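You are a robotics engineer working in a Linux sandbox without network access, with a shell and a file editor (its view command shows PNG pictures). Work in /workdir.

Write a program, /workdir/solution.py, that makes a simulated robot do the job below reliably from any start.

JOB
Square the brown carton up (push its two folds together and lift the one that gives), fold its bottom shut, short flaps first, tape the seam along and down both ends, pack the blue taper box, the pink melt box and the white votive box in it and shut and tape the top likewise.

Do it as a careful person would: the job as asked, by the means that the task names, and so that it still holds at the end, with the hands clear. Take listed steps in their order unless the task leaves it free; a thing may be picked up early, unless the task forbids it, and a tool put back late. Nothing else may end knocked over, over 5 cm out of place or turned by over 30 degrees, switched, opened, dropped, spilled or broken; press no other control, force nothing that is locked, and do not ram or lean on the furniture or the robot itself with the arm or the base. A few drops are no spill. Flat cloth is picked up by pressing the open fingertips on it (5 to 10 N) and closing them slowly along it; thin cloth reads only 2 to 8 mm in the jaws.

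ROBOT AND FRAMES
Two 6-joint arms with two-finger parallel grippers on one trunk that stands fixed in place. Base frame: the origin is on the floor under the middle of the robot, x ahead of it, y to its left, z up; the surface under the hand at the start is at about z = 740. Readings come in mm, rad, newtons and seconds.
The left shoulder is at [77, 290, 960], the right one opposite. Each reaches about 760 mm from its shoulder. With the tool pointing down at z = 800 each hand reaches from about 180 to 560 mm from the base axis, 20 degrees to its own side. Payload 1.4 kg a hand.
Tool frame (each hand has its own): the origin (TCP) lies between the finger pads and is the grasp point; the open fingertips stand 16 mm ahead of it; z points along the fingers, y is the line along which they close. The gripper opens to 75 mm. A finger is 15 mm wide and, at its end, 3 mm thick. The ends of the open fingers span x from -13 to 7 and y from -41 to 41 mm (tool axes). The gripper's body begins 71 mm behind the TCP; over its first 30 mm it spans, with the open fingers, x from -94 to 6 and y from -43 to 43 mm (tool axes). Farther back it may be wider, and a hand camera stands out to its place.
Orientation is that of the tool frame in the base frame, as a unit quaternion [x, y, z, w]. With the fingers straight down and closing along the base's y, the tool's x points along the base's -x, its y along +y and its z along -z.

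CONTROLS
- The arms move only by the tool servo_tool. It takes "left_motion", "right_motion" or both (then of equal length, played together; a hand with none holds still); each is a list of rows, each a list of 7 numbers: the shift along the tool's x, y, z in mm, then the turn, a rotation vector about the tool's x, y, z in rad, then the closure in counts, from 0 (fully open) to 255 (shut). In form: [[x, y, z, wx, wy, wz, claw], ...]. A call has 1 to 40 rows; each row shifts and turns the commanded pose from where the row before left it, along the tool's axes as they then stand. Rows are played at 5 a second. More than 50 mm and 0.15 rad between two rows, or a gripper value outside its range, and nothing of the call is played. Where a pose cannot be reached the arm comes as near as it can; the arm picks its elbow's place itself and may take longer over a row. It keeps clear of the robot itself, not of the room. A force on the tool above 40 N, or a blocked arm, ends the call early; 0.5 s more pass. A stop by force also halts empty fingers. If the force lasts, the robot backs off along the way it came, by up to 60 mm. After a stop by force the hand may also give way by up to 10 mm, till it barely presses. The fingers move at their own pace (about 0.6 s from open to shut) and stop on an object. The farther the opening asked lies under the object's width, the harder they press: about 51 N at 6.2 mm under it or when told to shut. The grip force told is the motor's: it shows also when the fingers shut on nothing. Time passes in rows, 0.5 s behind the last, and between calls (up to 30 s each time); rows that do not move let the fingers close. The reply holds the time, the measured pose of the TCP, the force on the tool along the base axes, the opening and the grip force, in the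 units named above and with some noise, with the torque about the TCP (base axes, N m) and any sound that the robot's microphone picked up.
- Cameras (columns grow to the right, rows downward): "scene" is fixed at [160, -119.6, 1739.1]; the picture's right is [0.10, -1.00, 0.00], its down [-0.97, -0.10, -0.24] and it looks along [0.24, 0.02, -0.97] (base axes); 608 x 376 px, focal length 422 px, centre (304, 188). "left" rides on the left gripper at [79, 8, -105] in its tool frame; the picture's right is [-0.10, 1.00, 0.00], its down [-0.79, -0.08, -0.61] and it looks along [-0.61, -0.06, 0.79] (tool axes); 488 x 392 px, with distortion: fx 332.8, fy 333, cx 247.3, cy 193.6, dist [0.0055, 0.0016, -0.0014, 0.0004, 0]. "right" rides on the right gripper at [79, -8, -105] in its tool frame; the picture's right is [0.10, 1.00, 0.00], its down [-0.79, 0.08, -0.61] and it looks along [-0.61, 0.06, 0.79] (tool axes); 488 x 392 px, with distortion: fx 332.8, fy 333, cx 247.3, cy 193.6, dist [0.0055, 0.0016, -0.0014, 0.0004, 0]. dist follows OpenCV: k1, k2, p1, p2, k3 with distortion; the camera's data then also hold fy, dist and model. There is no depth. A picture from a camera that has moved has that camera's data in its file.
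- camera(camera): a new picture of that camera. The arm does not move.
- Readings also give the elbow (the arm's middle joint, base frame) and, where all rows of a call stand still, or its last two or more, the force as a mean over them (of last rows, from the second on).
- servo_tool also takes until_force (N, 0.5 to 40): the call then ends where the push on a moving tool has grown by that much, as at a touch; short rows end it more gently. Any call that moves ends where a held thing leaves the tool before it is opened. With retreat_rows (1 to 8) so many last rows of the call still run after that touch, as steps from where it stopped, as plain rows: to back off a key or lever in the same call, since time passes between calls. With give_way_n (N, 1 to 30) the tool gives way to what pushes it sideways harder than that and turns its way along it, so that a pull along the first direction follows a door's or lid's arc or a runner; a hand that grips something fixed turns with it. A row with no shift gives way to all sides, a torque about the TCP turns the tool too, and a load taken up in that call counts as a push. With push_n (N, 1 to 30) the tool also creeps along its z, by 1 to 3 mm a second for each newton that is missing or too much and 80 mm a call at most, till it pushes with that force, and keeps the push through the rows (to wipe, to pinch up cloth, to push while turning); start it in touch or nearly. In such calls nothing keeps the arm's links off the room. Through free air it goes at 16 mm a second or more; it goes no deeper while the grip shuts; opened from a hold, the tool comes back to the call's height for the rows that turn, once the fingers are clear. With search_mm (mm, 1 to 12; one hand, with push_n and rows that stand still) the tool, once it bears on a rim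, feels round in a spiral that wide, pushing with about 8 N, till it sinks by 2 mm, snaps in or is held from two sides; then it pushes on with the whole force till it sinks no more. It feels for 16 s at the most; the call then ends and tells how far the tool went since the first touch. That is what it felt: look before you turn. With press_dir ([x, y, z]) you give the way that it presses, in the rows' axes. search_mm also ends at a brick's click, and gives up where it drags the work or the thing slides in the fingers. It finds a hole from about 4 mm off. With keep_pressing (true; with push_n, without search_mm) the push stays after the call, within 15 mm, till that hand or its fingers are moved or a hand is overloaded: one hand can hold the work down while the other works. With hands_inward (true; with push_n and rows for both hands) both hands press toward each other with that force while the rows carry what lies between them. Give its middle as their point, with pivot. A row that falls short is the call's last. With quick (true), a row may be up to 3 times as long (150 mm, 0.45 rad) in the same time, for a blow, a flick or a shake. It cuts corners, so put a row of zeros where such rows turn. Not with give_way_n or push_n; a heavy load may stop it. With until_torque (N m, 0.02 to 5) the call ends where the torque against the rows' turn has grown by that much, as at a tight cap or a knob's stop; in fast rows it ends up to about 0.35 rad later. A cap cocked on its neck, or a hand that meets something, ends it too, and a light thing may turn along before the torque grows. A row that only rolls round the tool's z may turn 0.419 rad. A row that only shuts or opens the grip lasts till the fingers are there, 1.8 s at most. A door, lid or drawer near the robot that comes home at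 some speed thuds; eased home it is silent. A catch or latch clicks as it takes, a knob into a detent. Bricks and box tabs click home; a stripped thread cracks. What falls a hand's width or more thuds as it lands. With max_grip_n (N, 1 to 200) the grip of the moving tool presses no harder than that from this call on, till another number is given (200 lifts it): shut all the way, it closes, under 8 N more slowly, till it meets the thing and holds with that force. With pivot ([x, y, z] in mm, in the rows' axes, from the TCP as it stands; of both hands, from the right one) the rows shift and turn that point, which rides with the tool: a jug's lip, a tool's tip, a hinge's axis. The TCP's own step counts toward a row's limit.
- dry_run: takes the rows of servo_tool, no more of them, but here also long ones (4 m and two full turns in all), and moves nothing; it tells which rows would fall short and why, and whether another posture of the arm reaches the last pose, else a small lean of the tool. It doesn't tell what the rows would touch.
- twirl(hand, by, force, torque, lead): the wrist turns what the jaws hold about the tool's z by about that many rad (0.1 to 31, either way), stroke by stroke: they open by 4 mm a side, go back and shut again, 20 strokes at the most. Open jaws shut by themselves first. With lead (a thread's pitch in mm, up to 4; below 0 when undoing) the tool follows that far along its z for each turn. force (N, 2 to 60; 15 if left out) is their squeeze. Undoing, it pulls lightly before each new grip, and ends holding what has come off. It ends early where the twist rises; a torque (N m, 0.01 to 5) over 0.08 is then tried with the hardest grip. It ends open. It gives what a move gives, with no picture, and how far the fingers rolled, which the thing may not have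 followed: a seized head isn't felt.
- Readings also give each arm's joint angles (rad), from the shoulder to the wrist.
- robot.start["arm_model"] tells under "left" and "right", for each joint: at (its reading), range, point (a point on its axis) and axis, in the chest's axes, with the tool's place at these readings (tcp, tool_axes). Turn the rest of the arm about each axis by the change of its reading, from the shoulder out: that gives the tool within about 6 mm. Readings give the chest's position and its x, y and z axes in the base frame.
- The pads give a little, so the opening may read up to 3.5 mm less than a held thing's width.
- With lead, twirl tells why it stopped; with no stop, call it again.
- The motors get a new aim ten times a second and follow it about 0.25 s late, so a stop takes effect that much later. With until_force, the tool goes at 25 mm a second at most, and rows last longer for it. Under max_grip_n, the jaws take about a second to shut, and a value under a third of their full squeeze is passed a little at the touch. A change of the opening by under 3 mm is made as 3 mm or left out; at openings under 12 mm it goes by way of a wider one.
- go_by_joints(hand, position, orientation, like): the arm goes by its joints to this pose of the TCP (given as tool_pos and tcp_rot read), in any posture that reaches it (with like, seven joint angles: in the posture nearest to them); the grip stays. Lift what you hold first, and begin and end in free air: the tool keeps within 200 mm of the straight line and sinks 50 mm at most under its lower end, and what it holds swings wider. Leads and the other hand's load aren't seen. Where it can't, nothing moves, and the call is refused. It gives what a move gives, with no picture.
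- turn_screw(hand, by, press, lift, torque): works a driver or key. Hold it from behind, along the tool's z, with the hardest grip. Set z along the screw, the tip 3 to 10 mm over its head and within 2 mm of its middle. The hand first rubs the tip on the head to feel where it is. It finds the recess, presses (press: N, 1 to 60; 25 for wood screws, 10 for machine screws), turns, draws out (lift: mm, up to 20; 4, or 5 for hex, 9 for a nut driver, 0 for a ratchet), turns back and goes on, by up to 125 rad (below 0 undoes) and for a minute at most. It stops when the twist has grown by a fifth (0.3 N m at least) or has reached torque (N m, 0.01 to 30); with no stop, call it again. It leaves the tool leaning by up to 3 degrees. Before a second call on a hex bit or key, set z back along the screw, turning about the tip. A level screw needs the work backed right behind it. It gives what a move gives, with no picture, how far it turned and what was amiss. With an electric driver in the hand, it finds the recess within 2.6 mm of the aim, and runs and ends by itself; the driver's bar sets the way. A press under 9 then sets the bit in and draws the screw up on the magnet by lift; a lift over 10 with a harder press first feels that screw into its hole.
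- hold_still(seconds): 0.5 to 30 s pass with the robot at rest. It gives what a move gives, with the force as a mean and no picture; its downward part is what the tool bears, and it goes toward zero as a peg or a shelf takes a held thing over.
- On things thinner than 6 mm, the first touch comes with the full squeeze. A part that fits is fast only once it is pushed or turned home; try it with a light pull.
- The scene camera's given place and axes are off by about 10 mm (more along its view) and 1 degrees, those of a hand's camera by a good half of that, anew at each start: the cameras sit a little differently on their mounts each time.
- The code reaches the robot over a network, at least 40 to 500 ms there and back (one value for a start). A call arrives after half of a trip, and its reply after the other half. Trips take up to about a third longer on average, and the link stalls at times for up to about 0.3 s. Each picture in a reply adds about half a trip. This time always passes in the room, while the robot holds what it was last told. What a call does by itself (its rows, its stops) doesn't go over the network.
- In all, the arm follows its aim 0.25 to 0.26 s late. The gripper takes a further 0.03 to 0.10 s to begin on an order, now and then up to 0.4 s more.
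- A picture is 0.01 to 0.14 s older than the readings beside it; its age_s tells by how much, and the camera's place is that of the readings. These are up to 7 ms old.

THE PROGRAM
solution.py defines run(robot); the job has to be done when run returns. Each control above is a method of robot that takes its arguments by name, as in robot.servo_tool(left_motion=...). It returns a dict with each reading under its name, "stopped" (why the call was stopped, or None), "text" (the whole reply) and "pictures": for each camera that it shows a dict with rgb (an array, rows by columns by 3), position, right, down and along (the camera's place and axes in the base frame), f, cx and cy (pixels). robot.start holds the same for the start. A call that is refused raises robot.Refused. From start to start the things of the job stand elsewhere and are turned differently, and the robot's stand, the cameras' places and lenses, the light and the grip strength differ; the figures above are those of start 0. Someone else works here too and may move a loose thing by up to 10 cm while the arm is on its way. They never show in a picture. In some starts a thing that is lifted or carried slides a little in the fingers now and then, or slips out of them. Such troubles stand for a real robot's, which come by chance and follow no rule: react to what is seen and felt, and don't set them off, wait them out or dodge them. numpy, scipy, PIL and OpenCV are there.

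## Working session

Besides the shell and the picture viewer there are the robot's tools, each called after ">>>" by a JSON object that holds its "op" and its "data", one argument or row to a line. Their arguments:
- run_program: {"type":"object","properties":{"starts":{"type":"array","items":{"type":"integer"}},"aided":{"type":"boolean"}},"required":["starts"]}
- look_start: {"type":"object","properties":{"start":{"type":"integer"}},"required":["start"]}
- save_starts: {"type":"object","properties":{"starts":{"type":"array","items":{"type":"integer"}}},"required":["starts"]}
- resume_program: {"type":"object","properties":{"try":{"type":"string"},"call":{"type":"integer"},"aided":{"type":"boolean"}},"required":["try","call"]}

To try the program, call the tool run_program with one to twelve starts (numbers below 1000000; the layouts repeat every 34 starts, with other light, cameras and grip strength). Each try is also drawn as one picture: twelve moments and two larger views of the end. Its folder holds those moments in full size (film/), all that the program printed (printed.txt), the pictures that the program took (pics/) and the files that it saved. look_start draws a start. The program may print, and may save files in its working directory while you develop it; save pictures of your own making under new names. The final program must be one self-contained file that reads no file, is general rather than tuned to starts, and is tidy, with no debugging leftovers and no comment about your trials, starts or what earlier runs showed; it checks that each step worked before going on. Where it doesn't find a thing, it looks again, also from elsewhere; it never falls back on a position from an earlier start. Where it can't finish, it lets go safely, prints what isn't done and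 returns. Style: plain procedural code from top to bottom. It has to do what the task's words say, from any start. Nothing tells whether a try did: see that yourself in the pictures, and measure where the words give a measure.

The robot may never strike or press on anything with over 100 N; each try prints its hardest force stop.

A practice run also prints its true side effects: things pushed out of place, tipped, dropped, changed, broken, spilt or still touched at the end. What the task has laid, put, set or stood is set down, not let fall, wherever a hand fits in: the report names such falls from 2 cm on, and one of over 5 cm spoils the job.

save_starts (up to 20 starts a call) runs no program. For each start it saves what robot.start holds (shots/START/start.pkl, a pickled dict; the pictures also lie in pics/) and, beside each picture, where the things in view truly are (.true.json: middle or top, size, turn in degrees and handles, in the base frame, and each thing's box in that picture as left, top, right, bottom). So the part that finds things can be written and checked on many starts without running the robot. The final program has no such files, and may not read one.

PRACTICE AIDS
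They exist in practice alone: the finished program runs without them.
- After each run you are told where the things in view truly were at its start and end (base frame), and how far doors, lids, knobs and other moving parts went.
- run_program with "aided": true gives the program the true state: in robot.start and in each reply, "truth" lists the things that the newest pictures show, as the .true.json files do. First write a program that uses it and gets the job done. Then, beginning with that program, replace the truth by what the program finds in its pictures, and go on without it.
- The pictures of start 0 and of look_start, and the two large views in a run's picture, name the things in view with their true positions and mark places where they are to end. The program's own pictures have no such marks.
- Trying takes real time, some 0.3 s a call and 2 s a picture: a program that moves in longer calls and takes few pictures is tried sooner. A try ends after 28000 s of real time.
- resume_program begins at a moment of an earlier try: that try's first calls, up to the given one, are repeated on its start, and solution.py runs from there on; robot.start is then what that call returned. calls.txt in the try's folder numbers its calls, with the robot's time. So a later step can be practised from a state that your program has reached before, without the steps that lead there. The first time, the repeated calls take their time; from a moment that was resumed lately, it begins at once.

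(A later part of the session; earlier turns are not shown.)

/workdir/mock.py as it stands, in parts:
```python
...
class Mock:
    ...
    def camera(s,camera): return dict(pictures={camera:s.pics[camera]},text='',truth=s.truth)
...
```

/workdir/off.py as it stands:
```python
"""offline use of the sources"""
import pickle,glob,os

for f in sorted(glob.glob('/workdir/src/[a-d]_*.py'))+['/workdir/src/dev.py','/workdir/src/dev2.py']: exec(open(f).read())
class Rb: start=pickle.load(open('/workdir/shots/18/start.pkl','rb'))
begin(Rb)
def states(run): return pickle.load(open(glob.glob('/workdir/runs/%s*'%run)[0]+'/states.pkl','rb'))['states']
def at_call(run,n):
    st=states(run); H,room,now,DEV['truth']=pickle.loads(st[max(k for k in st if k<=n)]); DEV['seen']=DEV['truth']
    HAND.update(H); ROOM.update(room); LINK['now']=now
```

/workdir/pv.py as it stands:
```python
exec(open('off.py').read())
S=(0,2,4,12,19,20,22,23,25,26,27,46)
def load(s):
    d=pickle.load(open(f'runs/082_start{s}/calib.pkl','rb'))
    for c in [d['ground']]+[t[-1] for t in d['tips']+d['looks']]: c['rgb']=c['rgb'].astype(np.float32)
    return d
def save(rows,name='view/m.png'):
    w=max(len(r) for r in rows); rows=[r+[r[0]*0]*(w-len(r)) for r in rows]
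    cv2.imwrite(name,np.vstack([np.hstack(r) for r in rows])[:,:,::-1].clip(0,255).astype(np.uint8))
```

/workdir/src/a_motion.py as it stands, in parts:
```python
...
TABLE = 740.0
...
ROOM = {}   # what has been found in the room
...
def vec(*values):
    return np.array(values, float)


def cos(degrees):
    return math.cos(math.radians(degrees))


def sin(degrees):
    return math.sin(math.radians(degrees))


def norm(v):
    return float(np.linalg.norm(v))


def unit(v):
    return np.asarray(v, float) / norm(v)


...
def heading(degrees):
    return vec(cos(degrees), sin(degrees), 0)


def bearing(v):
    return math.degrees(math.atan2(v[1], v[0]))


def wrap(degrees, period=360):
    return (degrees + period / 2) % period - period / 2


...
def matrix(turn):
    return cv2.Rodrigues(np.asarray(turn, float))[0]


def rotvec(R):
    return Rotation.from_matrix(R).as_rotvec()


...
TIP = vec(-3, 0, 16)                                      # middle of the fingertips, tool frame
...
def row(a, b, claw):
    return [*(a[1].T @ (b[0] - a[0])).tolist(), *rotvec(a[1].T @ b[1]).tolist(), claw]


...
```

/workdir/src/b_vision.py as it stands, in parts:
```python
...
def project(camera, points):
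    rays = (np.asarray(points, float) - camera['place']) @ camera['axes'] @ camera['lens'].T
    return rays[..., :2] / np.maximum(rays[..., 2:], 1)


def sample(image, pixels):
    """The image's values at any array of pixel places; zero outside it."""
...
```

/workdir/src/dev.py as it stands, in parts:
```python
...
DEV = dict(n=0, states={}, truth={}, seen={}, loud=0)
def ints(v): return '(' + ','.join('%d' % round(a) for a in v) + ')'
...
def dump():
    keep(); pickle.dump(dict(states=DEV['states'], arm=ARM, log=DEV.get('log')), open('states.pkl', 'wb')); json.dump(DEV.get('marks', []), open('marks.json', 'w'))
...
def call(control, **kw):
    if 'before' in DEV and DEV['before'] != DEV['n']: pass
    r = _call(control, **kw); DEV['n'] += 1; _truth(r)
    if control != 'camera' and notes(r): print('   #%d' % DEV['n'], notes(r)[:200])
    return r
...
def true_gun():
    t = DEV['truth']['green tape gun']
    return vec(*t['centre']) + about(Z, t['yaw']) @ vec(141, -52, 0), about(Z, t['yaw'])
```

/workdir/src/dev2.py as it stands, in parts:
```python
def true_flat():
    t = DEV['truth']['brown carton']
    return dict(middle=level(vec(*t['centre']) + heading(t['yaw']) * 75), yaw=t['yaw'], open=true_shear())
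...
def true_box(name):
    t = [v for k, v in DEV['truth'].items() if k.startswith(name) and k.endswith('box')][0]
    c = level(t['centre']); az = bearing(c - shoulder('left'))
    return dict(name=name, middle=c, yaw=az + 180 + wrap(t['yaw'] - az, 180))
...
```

View /workdir/view/m.png

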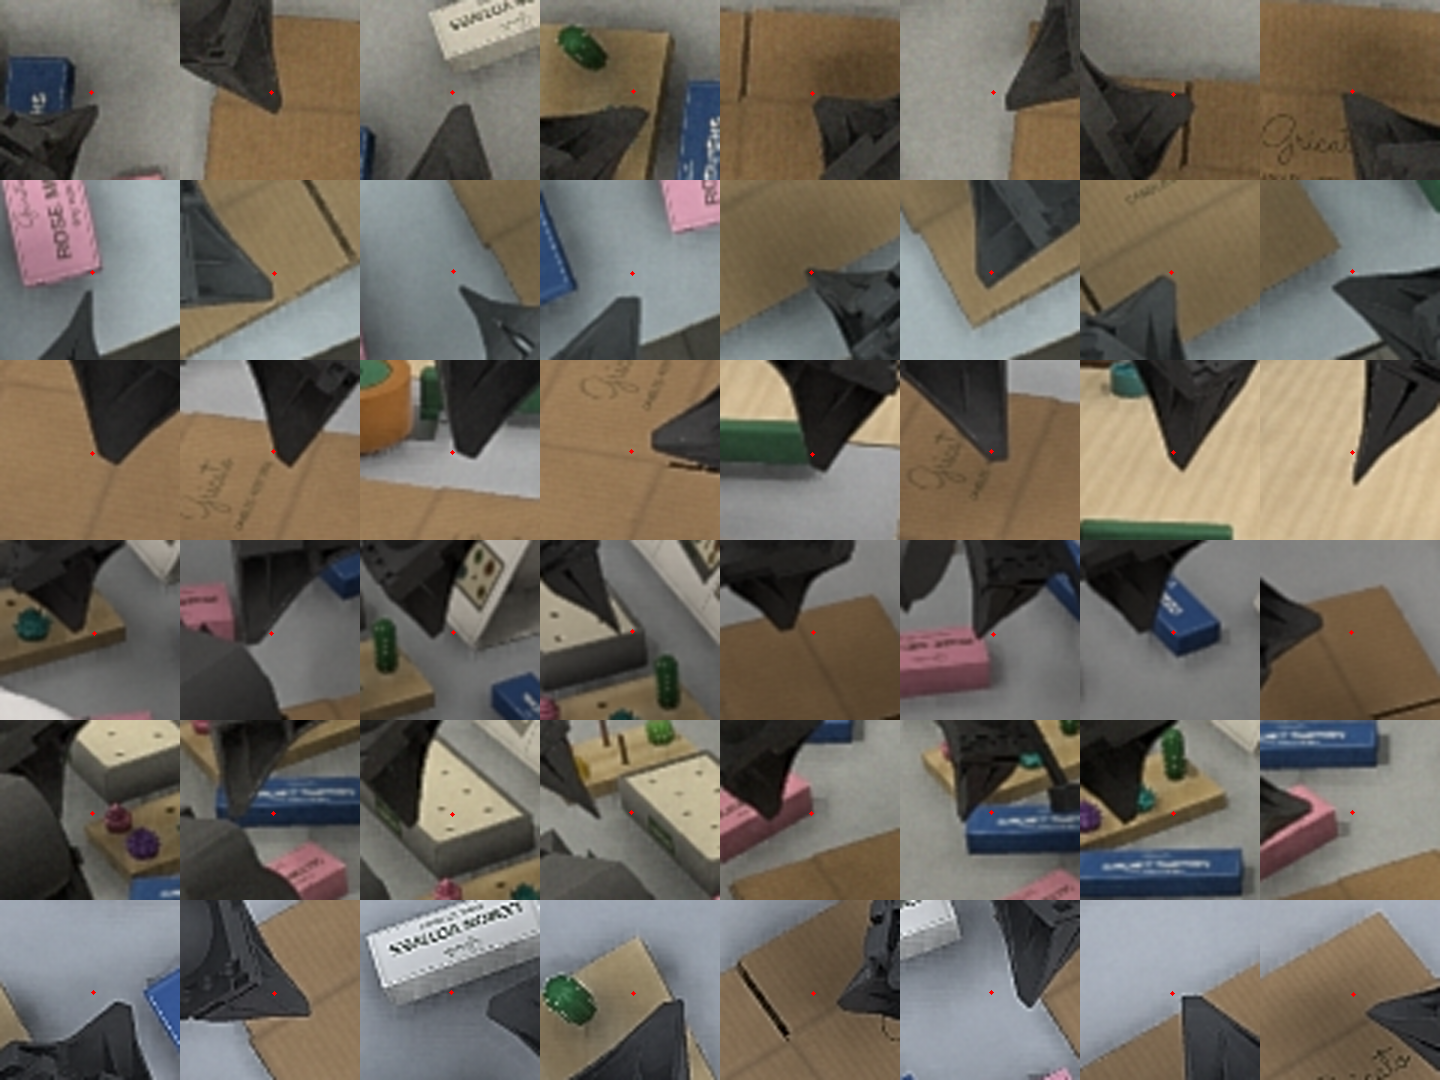

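```bash
cd /workdir && cat >> src/b_vision.py <<'EOF'


def window(camera, points, margin):
    """The slices of the picture that hold some points."""
    pixels = project(camera, points).reshape(-1, 2)
    low = np.maximum(pixels.min(axis=0) - margin, 0).astype(int)
    high = np.maximum(pixels.max(axis=0) + margin, low + 2).astype(int)
    return np.s_[low[1]:high[1], low[0]:high[0]]


def cropped(camera, part, zoom=1):
    """The camera whose picture is a magnified part of another's."""
    lens = camera['lens'] - np.outer([part[1].start - 0.5, part[0].start - 0.5, 0], Z)
    lens = np.diag([zoom, zoom, 1]) @ lens - np.outer([0.5, 0.5, 0], Z)
    return dict(camera, lens=lens, rgb=cv2.resize(camera['rgb'][part], None, fx=zoom, fy=zoom))


def outline(camera, solids):
    """A mask of what some convex solids, each given by its corners, cover in the picture."""
    mask = np.zeros(camera['rgb'].shape[:2], np.uint8)
    for corners in solids:
        pixels = np.clip(project(camera, corners) * 16, -1e6, 1e6).round().astype(np.int32)
        cv2.fillConvexPoly(mask, cv2.convexHull(pixels), 1, shift=4)
    return mask


WEDGE = np.array([(x, side * y, 16 - back) for back, y, xs in ((0, 3, (-9, 3)), (20, 6, (-25, 4)), (40, 12, (-43, 4)))
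                  for x in xs for side in (-1, 1)], float)


def find_fingertips(camera, ground, p, R):
    """The pixel of the shut fingertips, found against a picture without them, and how well they matched."""
    tip = p + R @ TIP
    part = window(camera, tip + np.vstack([np.eye(3), -np.eye(3)]) * 75, 6)
    near, back = cropped(camera, part, 4), cropped(ground, part, 4)['rgb']
    back = back * np.median(camera['rgb'].sum(axis=2) / (ground['rgb'].sum(axis=2) + 1))
    darker = near['rgb'].sum(axis=2) < 0.6 * back.sum(axis=2)
    if darker.sum() < 500:
        return None, 0
    toward = np.median(near['rgb'][darker], axis=0) - back
    contrast = (toward ** 2).sum(axis=2)
    evidence = (np.clip(((near['rgb'] - back) * toward).sum(axis=2) / (contrast + 1), 0, 1) * 2 - 1) * contrast / (contrast + 900)
    inside = outline(near, [p + WEDGE @ R.T])
    rows, columns = np.indices(inside.shape)
    at = project(near, tip)
    reach = 26 * near['lens'][0, 0] / norm(tip - camera['place'])
    pattern = (2.0 * inside - cv2.dilate(inside, np.ones((19, 19)))) * (np.hypot(columns - at[0], rows - at[1]) < reach)
    top, left = (int(v.min()) for v in np.nonzero(pattern))
    pattern = pattern[top:int(np.nonzero(pattern)[0].max()) + 1, left:int(np.nonzero(pattern)[1].max()) + 1]
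    _, match, _, spot = cv2.minMaxLoc(cv2.matchTemplate(evidence.astype(np.float32), pattern.astype(np.float32), cv2.TM_CCORR))
    return project(camera, tip) + (vec(*spot) - (left, top)) / 4, match / np.abs(pattern).sum()
EOF
cat > t12.py <<'EOF'
exec(open('pv.py').read())
rows=[]; res={}
for s in S:
    d=load(s); row=[]; res[s]=[]
    for k,(hand,q,(p,R),cam) in enumerate(d['tips']):
        u,m=find_fingertips(cam,d['ground'],p,R); u0=project(cam,p+R@TIP); res[s].append((hand,p+R@TIP,u,m,q))
        if u is None: u=u0
        x,y=int(u0[0]),int(u0[1])
        im=cv2.copyMakeBorder(cam['rgb'],40,40,40,40,cv2.BORDER_CONSTANT)[y+20:y+60,x+20:x+60]
        im=cv2.resize(im,None,fx=2.5,fy=2.5,interpolation=cv2.INTER_CUBIC)
        hull=cv2.convexHull(((project(cam,p+WEDGE@R.T)+u-u0-(x-20.5,y-20.5))*2.5*16-8).astype(np.int32))
        cv2.polylines(im,[hull],True,(255,0,0),1,shift=4); cv2.putText(im,'%.2f'%m,(2,10),0,0.35,(255,255,0))
        row.append(im)
    rows.append(row)
save(rows); pickle.dump(res,open('view/tips.pkl','wb'))
EOF
time python t12.py
```

```text
real	0m7.954s
user	0m7.323s
sys	0m0.319s
```

View /workdir/view/m.png

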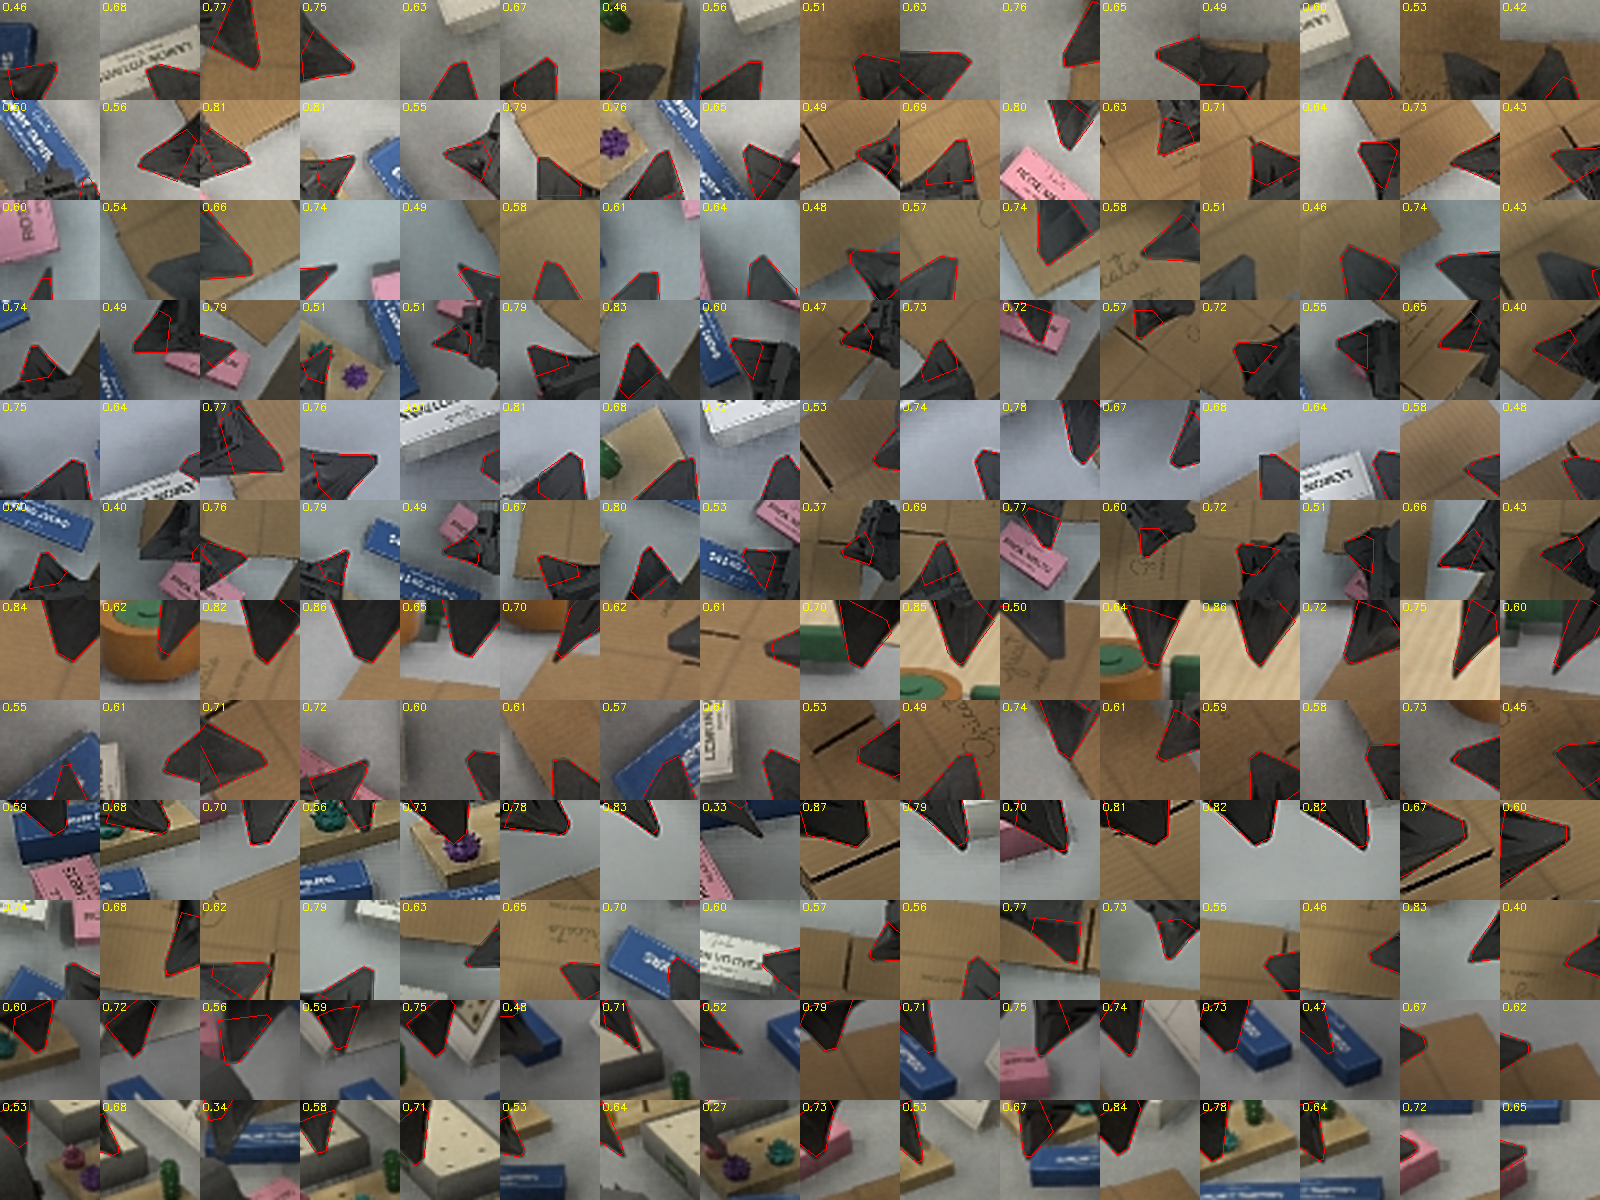

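```bash
cd /workdir && python - <<'EOF'
s=open('src/b_vision.py').read()
a=s.index("    back = back * np.median"); b=s.index("    inside = outline(near")
s=s[:a]+'''    back = back * np.median(camera['rgb'].sum(axis=2) / (ground['rgb'].sum(axis=2) + 1)) + 1
    shade = np.clip((near['rgb'] * back).sum(axis=2) / (back * back).sum(axis=2), 0, 2)
    change = np.hypot(1 - shade, 2 * np.linalg.norm(near['rgb'] - back * shade[..., None], axis=2) / np.linalg.norm(back, axis=2))
    evidence = np.clip(2 * change / np.maximum(cv2.dilate(change, np.ones((11, 11))), 0.5) - 1, -0.7, 0.7) / 0.7
    evidence *= np.clip(back.max(axis=2) / 60 - 0.7, 0.1, 1)
'''+s[b:]
s+='''

def fit_camera(camera, points, pixels):
    """The small turn and shift that make a camera see points at their pixels, and what is left over, in mm."""
    middle = np.mean(points, axis=0)
    scale = np.linalg.norm(points - camera['place'], axis=1)[:, None] / camera['lens'][0, 0]

    def moved(change):
        return dict(place=camera['place'] + camera['axes'] @ change[:3], axes=camera['axes'] @ matrix(change[3:] / 1000))

    def left_over(change):
        return (project(dict(camera, **moved(change)), points) - pixels) * scale

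    change = np.zeros(6)
    weights = 1 / (1 + (np.linalg.norm(left_over(change) - np.median(left_over(change), axis=0), axis=1) / 10) ** 2)
    for _ in range(4):
        change = least_squares(lambda c: np.r_[(left_over(c) * weights[:, None]).ravel() / 3, c / (7, 7, 12, 14, 14, 12)], change).x
        weights = 1 / (1 + (np.linalg.norm(left_over(change), axis=1) / 9) ** 4)
    return moved(change), left_over(change)
'''
open('src/b_vision.py','w').write(s)
EOF
python t12.py; cat > t13.py <<'EOF'
exec(open('pv.py').read())
res=pickle.load(open('view/tips.pkl','rb'))
for s in S:
    d=load(s); r=[x for x in res[s] if x[2] is not None and x[3]>0.4]
    fix,left=fit_camera(d['ground'],np.array([x[1] for x in r]),np.array([x[2] for x in r]))
    print(s,len(r),ints(d['ground']['axes'].T@(fix['place']-d['ground']['place'])),np.degrees(rotvec(d['ground']['axes'].T@fix['axes'])),' '.join(x[0][0]+ints(l) for x,l in zip(r,left)))
EOF
python t13.py
```

```text
0 16 (-4,-3,4) [ 0.3 -0.1  1.2] l(2,-1) l(1,-5) l(2,-1) l(4,-1) l(-2,0) l(4,-2) l(14,-24) l(0,-1) r(-1,0) r(-7,2) r(-7,3) r(-2,1) r(-4,2) r(-6,1) r(6,0) r(1,5)
2 16 (-1,-2,8) [ 0.1 -0.3 -0.1] l(4,-2) l(14,-5) l(13,-2) l(4,-5) l(9,1) l(16,-5) l(-6,2) l(11,6) r(-3,3) r(-1,15) r(-9,10) r(-2,0) r(-18,2) r(-5,8) r(3,-5) r(-37,7)
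4 16 (0,-6,5) [0.1 0.3 0.8] l(2,-11) l(-3,-5) l(2,-4) l(18,-5) l(-11,-7) l(-3,-3) l(1,-5) l(-5,2) r(-4,2) r(0,2) r(3,4) r(1,3) r(1,1) r(2,7) r(2,-4) r(3,2)
12 16 (3,-1,18) [-0.7  0.9 -0.6] l(2,-3) l(1,-5) l(8,-5) l(11,-31) l(-2,2) l(8,-7) l(-1,0) l(5,2) r(-4,2) r(-1,-1) r(-1,5) r(1,9) r(2,-5) r(-1,2) r(-2,1) r(-77,46)
19 16 (-8,-2,-5) [ 0.3 -0.7  0.2] l(4,-3) l(-5,-2) l(0,-1) l(8,0) l(-6,-1) l(1,1) l(-1,-1) l(-2,-1) r(-1,1) r(0,3) r(-2,3) r(1,-1) r(7,3) r(0,3) r(2,-4) r(-21,-4)
20 15 (0,0,-15) [ 0.2  0.7 -0.2] l(1,-2) l(-62,-2) l(0,-1) l(-1,1) l(-1,1) l(4,-2) l(-3,2) l(1,1) r(-29,63) r(5,15) r(-5,11) r(-1,2) r(4,14) r(-2,11) r(0,-4)
22 16 (-10,11,-2) [0.9 0.3 0.3] l(-2,0) l(0,2) l(-3,0) l(-1,0) l(0,2) l(-2,5) l(-6,4) l(-7,3) r(1,-2) r(2,2) r(3,-2) r(4,-3) r(2,1) r(7,-1) r(-2,-3) r(-1,-3)
23 16 (-6,-2,-2) [ 0.1 -0.1  1.1] l(1,-5) l(-3,-2) l(2,-2) l(4,-4) l(-5,0) l(2,-2) l(-1,0) l(-2,2) r(1,1) r(-2,1) r(0,3) r(-1,0) r(3,1) r(-4,4) r(1,-1) r(2,3)
25 15 (-2,-2,13) [-0.9 -0.4 -0.1] l(0,3) l(-2,3) l(1,-4) l(-3,3) l(1,-4) l(-1,4) l(3,3) r(0,0) r(1,-3) r(-1,-4) r(27,8) r(0,-2) r(-1,-4) r(1,4) r(-1,1)
26 16 (-3,-4,21) [ 0.2 -0.7  0.3] l(0,-2) l(1,-7) l(6,-7) l(1,-6) l(1,1) l(4,-8) l(-3,2) l(5,1) r(-1,4) r(-4,-1) r(0,1) r(-1,3) r(2,-2) r(-1,2) r(-2,1) r(1,1)
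27 16 (8,2,-14) [-0.1  0.5 -0.7] l(-3,-1) l(-1,-3) l(1,-14) l(3,14) l(-2,-3) l(-3,2) l(1,3) l(27,52) r(0,0) r(2,2) r(-5,-2) r(-1,-1) r(2,0) r(2,0) r(5,2) r(5,0)
46 15 (9,0,-7) [-0.1  1.   0.4] l(-2,13) l(5,1) l(-2,1) l(0,1) l(1,-6) l(-1,1) l(-1,2) r(0,3) r(18,7) r(-7,0) r(0,1) r(4,-3) r(-2,-5) r(5,2) r(-1,-1)
```

View /workdir/view/m.png

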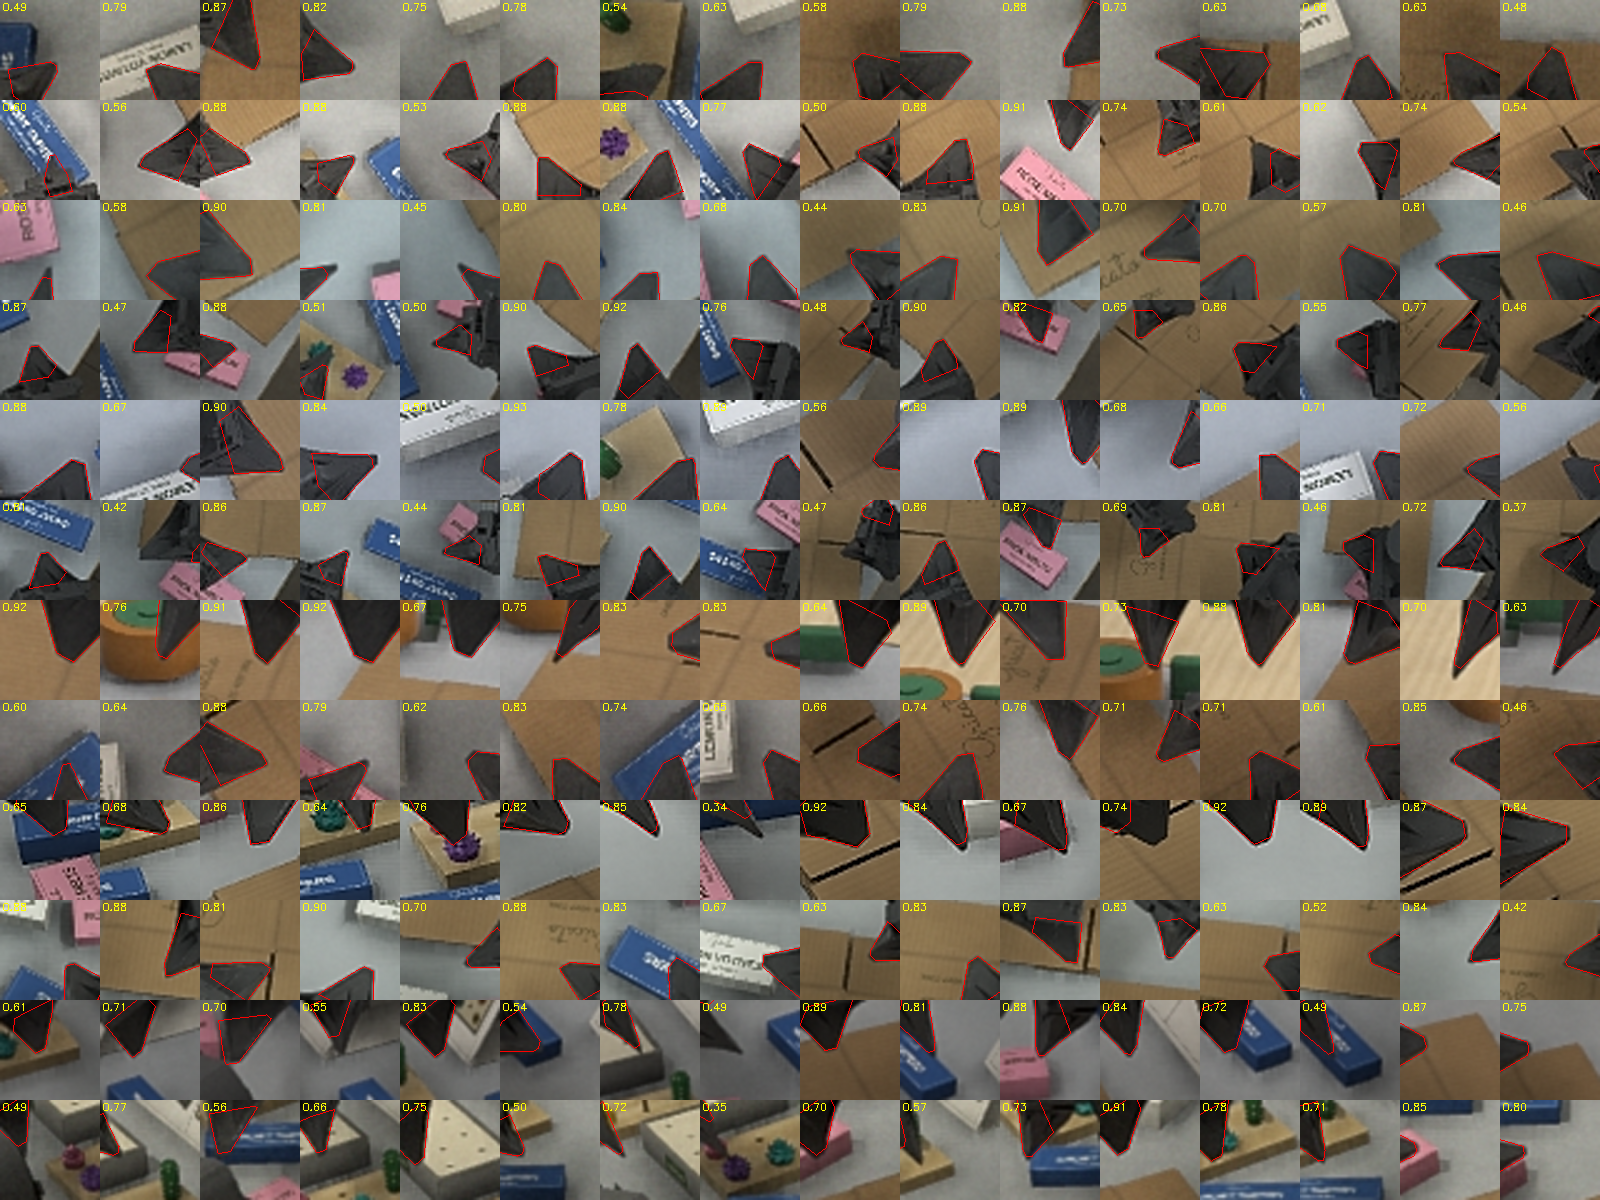

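```bash
cd /workdir && cat >> src/b_vision.py <<'EOF'


def tones(rgb):
    """Logarithms of brightness, of red over green and of blue over green."""
    red, green, blue = np.moveaxis(np.log(rgb + 4), -1, 0)
    return np.stack([np.log(rgb.mean(axis=-1) + 4), red - green, blue - green], axis=-1)


def table_tone(rgb):
    """The tone of the commonest light grey."""
    values = tones(rgb.reshape(-1, 3))
    values = values[(values[:, 0] > 4.2) & (np.abs(values[:, 1:]) < 0.2).all(axis=1)]
    tone = np.median(values, axis=0) if len(values) else vec(5, 0, 0)
    for width in (0.08, 0.05, 0.04, 0.04):
        weights = np.exp(-(((values - tone) / (6 * width, width, width)) ** 2).sum(axis=1)) + 1e-9
        tone = (weights @ values + 1e-6 * tone) / (weights.sum() + 1e-6)
    return tone.astype(np.float32)
EOF
cat > t14.py <<'EOF'
exec(open('pv.py').read())
rows=[];row=[]
G=np.stack(np.meshgrid(np.arange(1000,150,-3.),np.arange(800,-700,-3.),[740.],indexing='ij'),-1)[:,:,0]
for s in S:
    d=load(s); cam=d['ground']; o=sample(cam['rgb'],project(cam,G))
    t0=table_tone(o[70:230,50:450]); T=tones(o)-t0; print(s,np.round(t0*100),end=';')
    row.append(np.exp(T[...,:1]+T[...,1:2]*np.array([1,0,0])+T[...,2:]*np.array([0,0,1])-T[...,1:].sum(-1,keepdims=True)/3)*150)
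    if len(row)==3: rows.append(row); row=[]
save(rows)
EOF
python t14.py
```

```text
0 [501.   1.  -6.];2 [521.   1.  -3.];4 [514.  -8.   1.];12 [494.  -4.  -0.];19 [514.  -5.   6.];20 [498.  -6.   2.];22 [508.  -0.   0.];23 [499.   2.  -3.];25 [502.  -3.  -2.];26 [509.  -4.  -3.];27 [488.   0.  -1.];46 [500.   0.  -6.];
```

View /workdir/view/m.png

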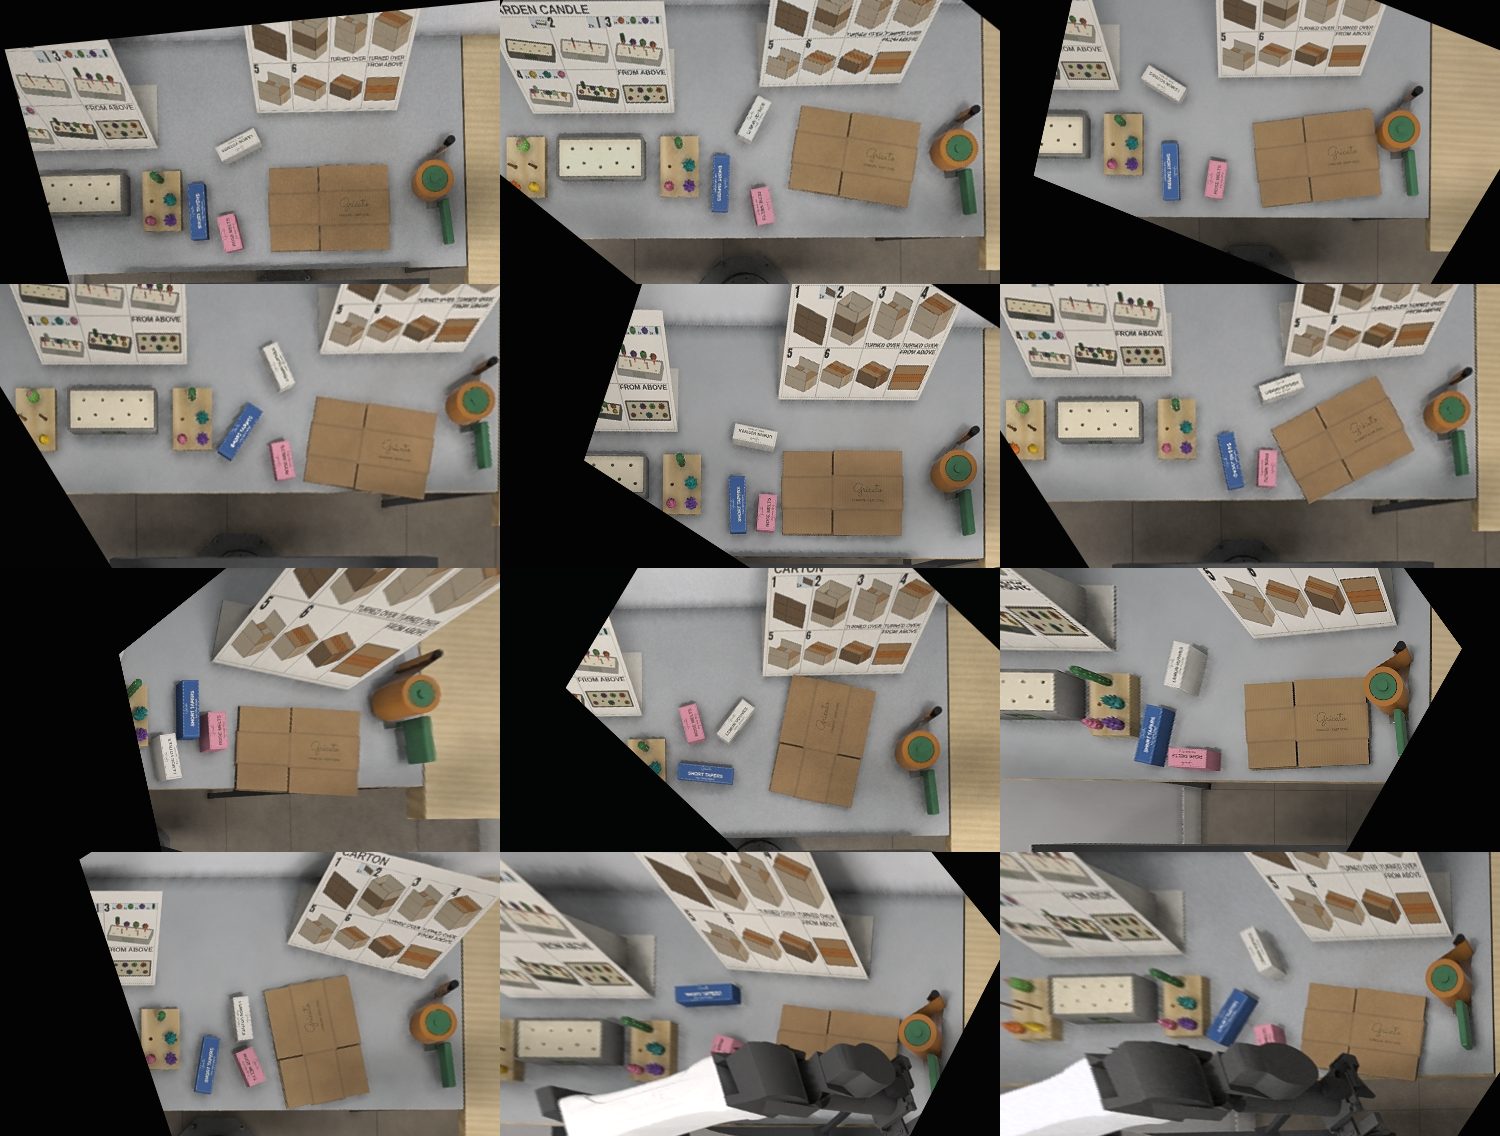

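```bash
cd /workdir
cat > src/b_vision.py <<'EOF'


# ---------------------------------------------------------------- pictures

def shoot(name):
    """A new picture with its camera's data."""
    return camera_of(call('camera', camera=name)['pictures'][name], name)


def camera_of(view, name):
    camera = dict(name=name, image=np.asarray(view['rgb'], np.float32), place=vec(*view['position']),
                  axes=np.column_stack([view['right'], view['down'], view['along']]),
                  lens=np.array([[view['f'], 0, view['cx']], [0, view.get('fy', view['f']), view['cy']], [0, 0, 1]]))
    if any(view.get('dist', ())):
        camera['image'] = cv2.undistort(camera['image'], camera['lens'], vec(*view['dist']))
    return dict(camera, **ROOM.get('scene', {})) if name == 'scene' else camera


def project(camera, points):
    rays = (np.asarray(points, float) - camera['place']) @ camera['axes'] @ camera['lens'].T
    return rays[..., :2] / np.maximum(rays[..., 2:], 1)


def overhead(camera, image, middle, half, step):
    """The camera turned to look straight down on a square about a point, with `step` mm to a pixel."""
    size, axes = int(2 * half / step) + 1, np.diag([1.0, -1.0, -1.0])
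    ray = (middle - camera['place']) @ axes
    lens = np.array([[ray[2], 0, half - ray[0]], [0, ray[2], half - ray[1]], [0, 0, step]]) / step
    warp = lens @ axes @ camera['axes'] @ np.linalg.inv(camera['lens'])
    return dict(place=camera['place'], axes=axes, lens=lens, image=cv2.warpPerspective(image, warp, (size, size)))


def outline(camera, solids):
    """A mask of what some convex solids, each given by its corners, cover in the picture."""
    mask = np.zeros(camera['image'].shape[:2], np.uint8)
    for corners in solids:
        pixels = np.clip(project(camera, corners) * 16, -1e5, 1e5).round().astype(np.int32)
        cv2.fillConvexPoly(mask, cv2.convexHull(pixels), 1, shift=4)
    return mask


def widened(mask, pixels):
    return cv2.dilate(mask, cv2.getStructuringElement(cv2.MORPH_ELLIPSE, (2 * pixels + 1,) * 2))


def tones(rgb):
    """Logarithms of brightness, of red over green and of blue over green."""
    red, green, blue = np.moveaxis(np.log(rgb + 4), -1, 0)
    return np.stack([np.log(rgb.mean(axis=-1) + 4), red - green, blue - green], axis=-1)


def tints(camera):
    """The picture's tones, counted from the table's light grey."""
    values = tones(overhead(camera, camera['image'], vec(500, 0, TABLE), 560, 8)['image']).reshape(-1, 3)
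    values = values[(values[:, 0] > 4.2) & (np.abs(values[:, 1:]) < 0.2).all(axis=1)]
    grey = np.median(values, axis=0) if len(values) else vec(5, 0, 0)
    for width in (0.08, 0.05, 0.04, 0.04):
        weights = np.exp(-(((values - grey) / (6 * width, width, width)) ** 2).sum(axis=1))
        grey = (weights @ values + 1e-6 * grey) / (weights.sum() + 1e-6)
    return (tones(camera['image']) - grey).astype(np.float32)


TINTS = dict(card=(-0.35, 0.22, -0.34), blue=(-0.55, -0.41, 0.46), pink=(0.05, 0.38, 0.11), green=(-0.75, -0.5, -0.34),
             orange=(-0.45, 0.55, -0.8), wood=(0.1, 0.14, -0.3), dark=(-1.3, 0, 0), table=(0, 0, 0))


def likeness(tint, wanted, others):
    """From 1, where the picture has one of the wanted tints, to -1, where it has one of the others."""
    def away(choices):
        return np.min([np.linalg.norm((tint - np.float32(c)) * np.float32([0.25, 1, 1]), axis=-1) for c in choices], axis=0)
    return np.clip((away(others) - away(wanted)) / 0.15, -1, 1)


def whiteness(tint, spread):
    """From 1, where the picture is brighter than the table about it, to -1; print does not count."""
    grey = np.linalg.norm(tint[..., 1:], axis=-1)
    table = ((grey < 0.05) & (np.abs(tint[..., 0]) < 0.22)).astype(np.float32)
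    around = cv2.blur(tint[..., 0] * table, (spread, spread)) / (cv2.blur(table, (spread, spread)) + 0.02)
    bright = cv2.morphologyEx(cv2.GaussianBlur(tint[..., 0], (3, 3), 0), cv2.MORPH_CLOSE, np.ones((spread // 60 * 2 + 3,) * 2))
    return np.clip(np.minimum((bright - around - 0.13) / 0.08, (0.19 - cv2.blur(grey, (3, 3))) / 0.05), -1, 1)


def locate(camera, evidence, shape, guess, reach, yaws, loose=(), rim=0.0):
    """The pose (x, y, yaw and what else is loose) in which a shape covers the evidence best, and how well it does.

    It is sought within `reach` of the guess, in the given turns from it; `rim` weighs a clear margin round it.
    """
    def view(at, margin, step):
        corners = np.vstack(shape(*at))
        middle = (corners.min(axis=0) + corners.max(axis=0)) / 2
        plain = overhead(camera, evidence[:1, :1], middle, 0, 1)
        return overhead(camera, evidence, middle, np.linalg.norm(project(plain, corners), axis=1).max() + margin, step)

    def pattern(top, at, step):
        inside = outline(top, shape(*at))
        return inside * np.float32(1 + rim) - rim * widened(inside, round(12 / step)) if rim else inside

    guess = vec(*guess)
    wide, narrow, best = view(guess, reach + 16, 4), view(guess, 16, 4), (-np.inf, guess)
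    for yaw in yaws:
        at = guess + np.eye(len(guess))[2] * yaw
        scores = cv2.matchTemplate(wide['image'], np.float32(pattern(narrow, at, 4)), cv2.TM_CCORR)
        _, score, _, spot = cv2.minMaxLoc(scores)
        at[:2] += (spot + narrow['lens'][:2, 2] - wide['lens'][:2, 2]) * (4, -4)
        best = max(best, (score, at), key=lambda pair: pair[0])

    def fitness(at):
        strain = sum(((value - usual) / give) ** 2 for value, usual, give in zip(at[3:], guess[3:], loose))
        return cv2.mean(top['image'] * pattern(top, at, step))[0] * top['image'].size * step ** 2 - 100 * strain

    at = best[1]
    for step, strides in ((2, (8, 4, 2)), (0.8, (1, 0.5))):
        top = view(at, 30, step)
        score = fitness(at)
        for stride in strides:
            for _ in range(12):
                before, first = score, at
                for change in [*np.diag(vec(1, 1, 0.6, *[1] * len(loose)) * stride), None]:
                    change = at - first if change is None else change
                    for trial in (at + change, at - change):
                        if (value := fitness(trial)) > score:
                            at, score = trial, value
                            break
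                if score == before:
                    break
    inside = outline(top, shape(*at))
    margin = widened(inside, 15) - widened(inside, 4)
    return at, (cv2.mean(top['image'], inside)[0], -cv2.mean(top['image'], margin)[0])


# ---------------------------------------------------------------- the shapes of things

LENGTH, WIDTH, DEPTH, FLAP, BOARD = 210.0, 150.0, 101.0, 75.0, 3.5
SIZES = {'blue': (165, 48, 26), 'pink': (105, 52, 34), 'white': (125, 44, 40)}
CUBE = np.array([(a, b, c) for a in (0, 1) for b in (0, 1) for c in (0, 1)], float)


def slab(corner, *edges):
    return corner + CUBE @ np.array(edges)


def box_shape(name, x, y, yaw, low=0, base=TABLE):
    length, width, height = SIZES[name]
    along, across = heading(yaw) * length, heading(yaw + 90) * width
    return [slab(vec(x, y, base + low) - (along + across) / 2, along, across, Z * (height - low))]


def lying_shape(x, y, yaw, angle):
    """The carton on its side, opened by an angle; x and y are its middle when it is flat."""
    right, ahead = heading(yaw), heading(yaw + 90)
    fold, rise = vec(x, y, TABLE + BOARD) - right * (LENGTH + WIDTH) / 2, right * cos(angle) + Z * sin(angle)
    out, long, short = Z * cos(angle) - right * sin(angle), ahead * (DEPTH + 2 * FLAP), ahead * (DEPTH + 2 * FLAP - 2 * BOARD)
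    return [slab(fold - long / 2, right * LENGTH, long, -Z * BOARD),
            slab(fold - long / 2 + rise * WIDTH, right * LENGTH, long, Z * BOARD),
            slab(fold - short / 2, rise * WIDTH, short, out * BOARD),
            slab(fold - short / 2 + right * LENGTH, rise * WIDTH, short, -out * BOARD)]


def standing_shape(rim, x, y, yaw, shear, *bends):
    """The carton's walls and upper flaps; these are bent in by their angles: near end, far end, near side, far side."""
    along, across, solids = heading(yaw), heading(yaw + 90 + shear), []
    for bend, (out, side) in zip(bends, ((along * LENGTH, across * WIDTH), (-along * LENGTH, across * WIDTH),
                                         (across * WIDTH, along * LENGTH), (-across * WIDTH, along * LENGTH))):
        high = rim - TABLE - BOARD * (norm(side) < norm(out))
        normal, foot = unit(out - side * (side @ out) / (side @ side)), vec(x, y, TABLE) + (out - side) / 2
        solids += [slab(foot - unit(side) * 2, side + unit(side) * 4, Z * high, normal * BOARD),
                   slab(foot + Z * high + unit(side) * 3, side - unit(side) * 6, (Z * cos(bend) - normal * sin(bend)) * FLAP,
                        (normal * cos(bend) + Z * sin(bend)) * BOARD)]
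    if rim < TABLE + DEPTH + FLAP / 2:
        solids.append(slab(vec(x, y, TABLE) - (along * LENGTH + across * WIDTH) / 2, along * LENGTH, across * WIDTH, Z))
    return solids


def gun_shape(x, y, yaw):
    """The tape gun's roll and handle; x and y are the middle of the roll."""
    along, across = heading(yaw), heading(yaw + 90)
    roll = [vec(x, y, TABLE + up) + heading(turn) * 55 for turn in range(0, 360, 15) for up in (5, 53)]
    return [np.array(roll), slab(vec(x, y, TABLE + 12) - along * 191 - across * 38, along * 130, across * 22, Z * 34)]
EOF
cat > pv.py <<'EOF'
exec(open('off.py').read())
S=(0,2,4,12,19,20,22,23,25,26,27,46)
def load(s):
    d=pickle.load(open(f'runs/082_start{s}/calib.pkl','rb'))
    for c in [d['ground']]+[t[-1] for t in d['tips']+d['looks']]: c['image']=c.pop('rgb').astype(np.float32)
    return d
def save(rows,name='view/m.png'):
    w=max(len(r) for r in rows); rows=[r+[r[0]*0]*(w-len(r)) for r in rows]
    cv2.imwrite(name,np.vstack([np.hstack(r) for r in rows])[:,:,::-1].clip(0,255).astype(np.uint8))
def draw(cam,solids,col=(255,0,0),z=1):
    m=outline(cam,solids); e=(m-cv2.erode(m,np.ones((3,3))))>0; cam['image'][e]=col
def tile(ims,n): return [ims[i:i+n] for i in range(0,len(ims),n)]
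EOF
cat > t14.py <<'EOF'
exec(open('pv.py').read())
ims=[]; out={}
for s in S:
    t0=time.time(); d=load(s); cam=d['ground']; T=tints(cam); DEV['truth']=DEV['seen']=d['truth']; found={}
    top=overhead(cam,cam['image'],vec(500,-50,740),540,2.7)
    rest=[TINTS[k] for k in ('table','dark','wood')]
    ev=likeness(T,[TINTS['card']],rest+[TINTS['orange'],TINTS['pink']])
    found['flat']=(lying_shape,ev,*locate(cam,ev,lying_shape,(480,-100,-90,2),300,range(-90,90,6),(2,),0.5))
    ev=likeness(T,[TINTS['green'],TINTS['orange']],rest+[TINTS['card']])
    found['gun']=(gun_shape,ev,*locate(cam,ev,gun_shape,(500,-300,0),400,range(0,360,10),(),0.5))
    for n in SIZES:
        sh=lambda *a,n=n: box_shape(n,*a,low=39*(n=='white'))
        ev=whiteness(T,101) if n=='white' else likeness(T,[TINTS[n]],rest+[TINTS['card']])
        found[n]=(sh,ev,*locate(cam,ev,sh,(500,100,0),400,range(0,180,10),(),0.7))
    f=true_flat(); g=true_gun(); tr=dict(flat=(*f['middle'][:2],f['yaw'],f['open']),gun=(*(g[0]+g[1]@vec(-109,62,0))[:2],bearing(g[1][:,0])))
    for n in SIZES: b=true_box(n); tr[n]=(*b['middle'][:2],b['yaw'])
    print(s,'%.0fs'%(time.time()-t0),*['%s%s%s'%(k[0],ints([*(v[2][:2]-tr[k][:2]),wrap(v[2][2]-tr[k][2],180)]),ints(100*vec(*v[3]))) for k,v in found.items()])
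    for k,v in found.items(): draw(top,v[0](*v[2]))
    ims.append(np.rot90(top['image'])[40:340]); out[s]={k:(v[2],v[3],tr[k]) for k,v in found.items()}
save(tile(ims,4)); pickle.dump(out,open('view/found.pkl','wb'))
EOF
python t14.py
```

```text
0 2s f(-4,-6,2)(72,100) g(8,-1,2)(32,100) b(-12,-6,2)(49,100) p(-8,-7,2)(93,100) w(-11,-4,1)(81,100)Traceback (most recent call last):
  File "/workdir/t14.py", line 15, in <module>
    f=true_flat(); g=true_gun(); tr=dict(flat=(*f['middle'][:2],f['yaw'],f['open']),gun=(*(g[0]+g[1]@vec(-109,62,0))[:2],bearing(g[1][:,0])))
  File "<string>", line 2, in true_flat
KeyError: 'brown carton'
```

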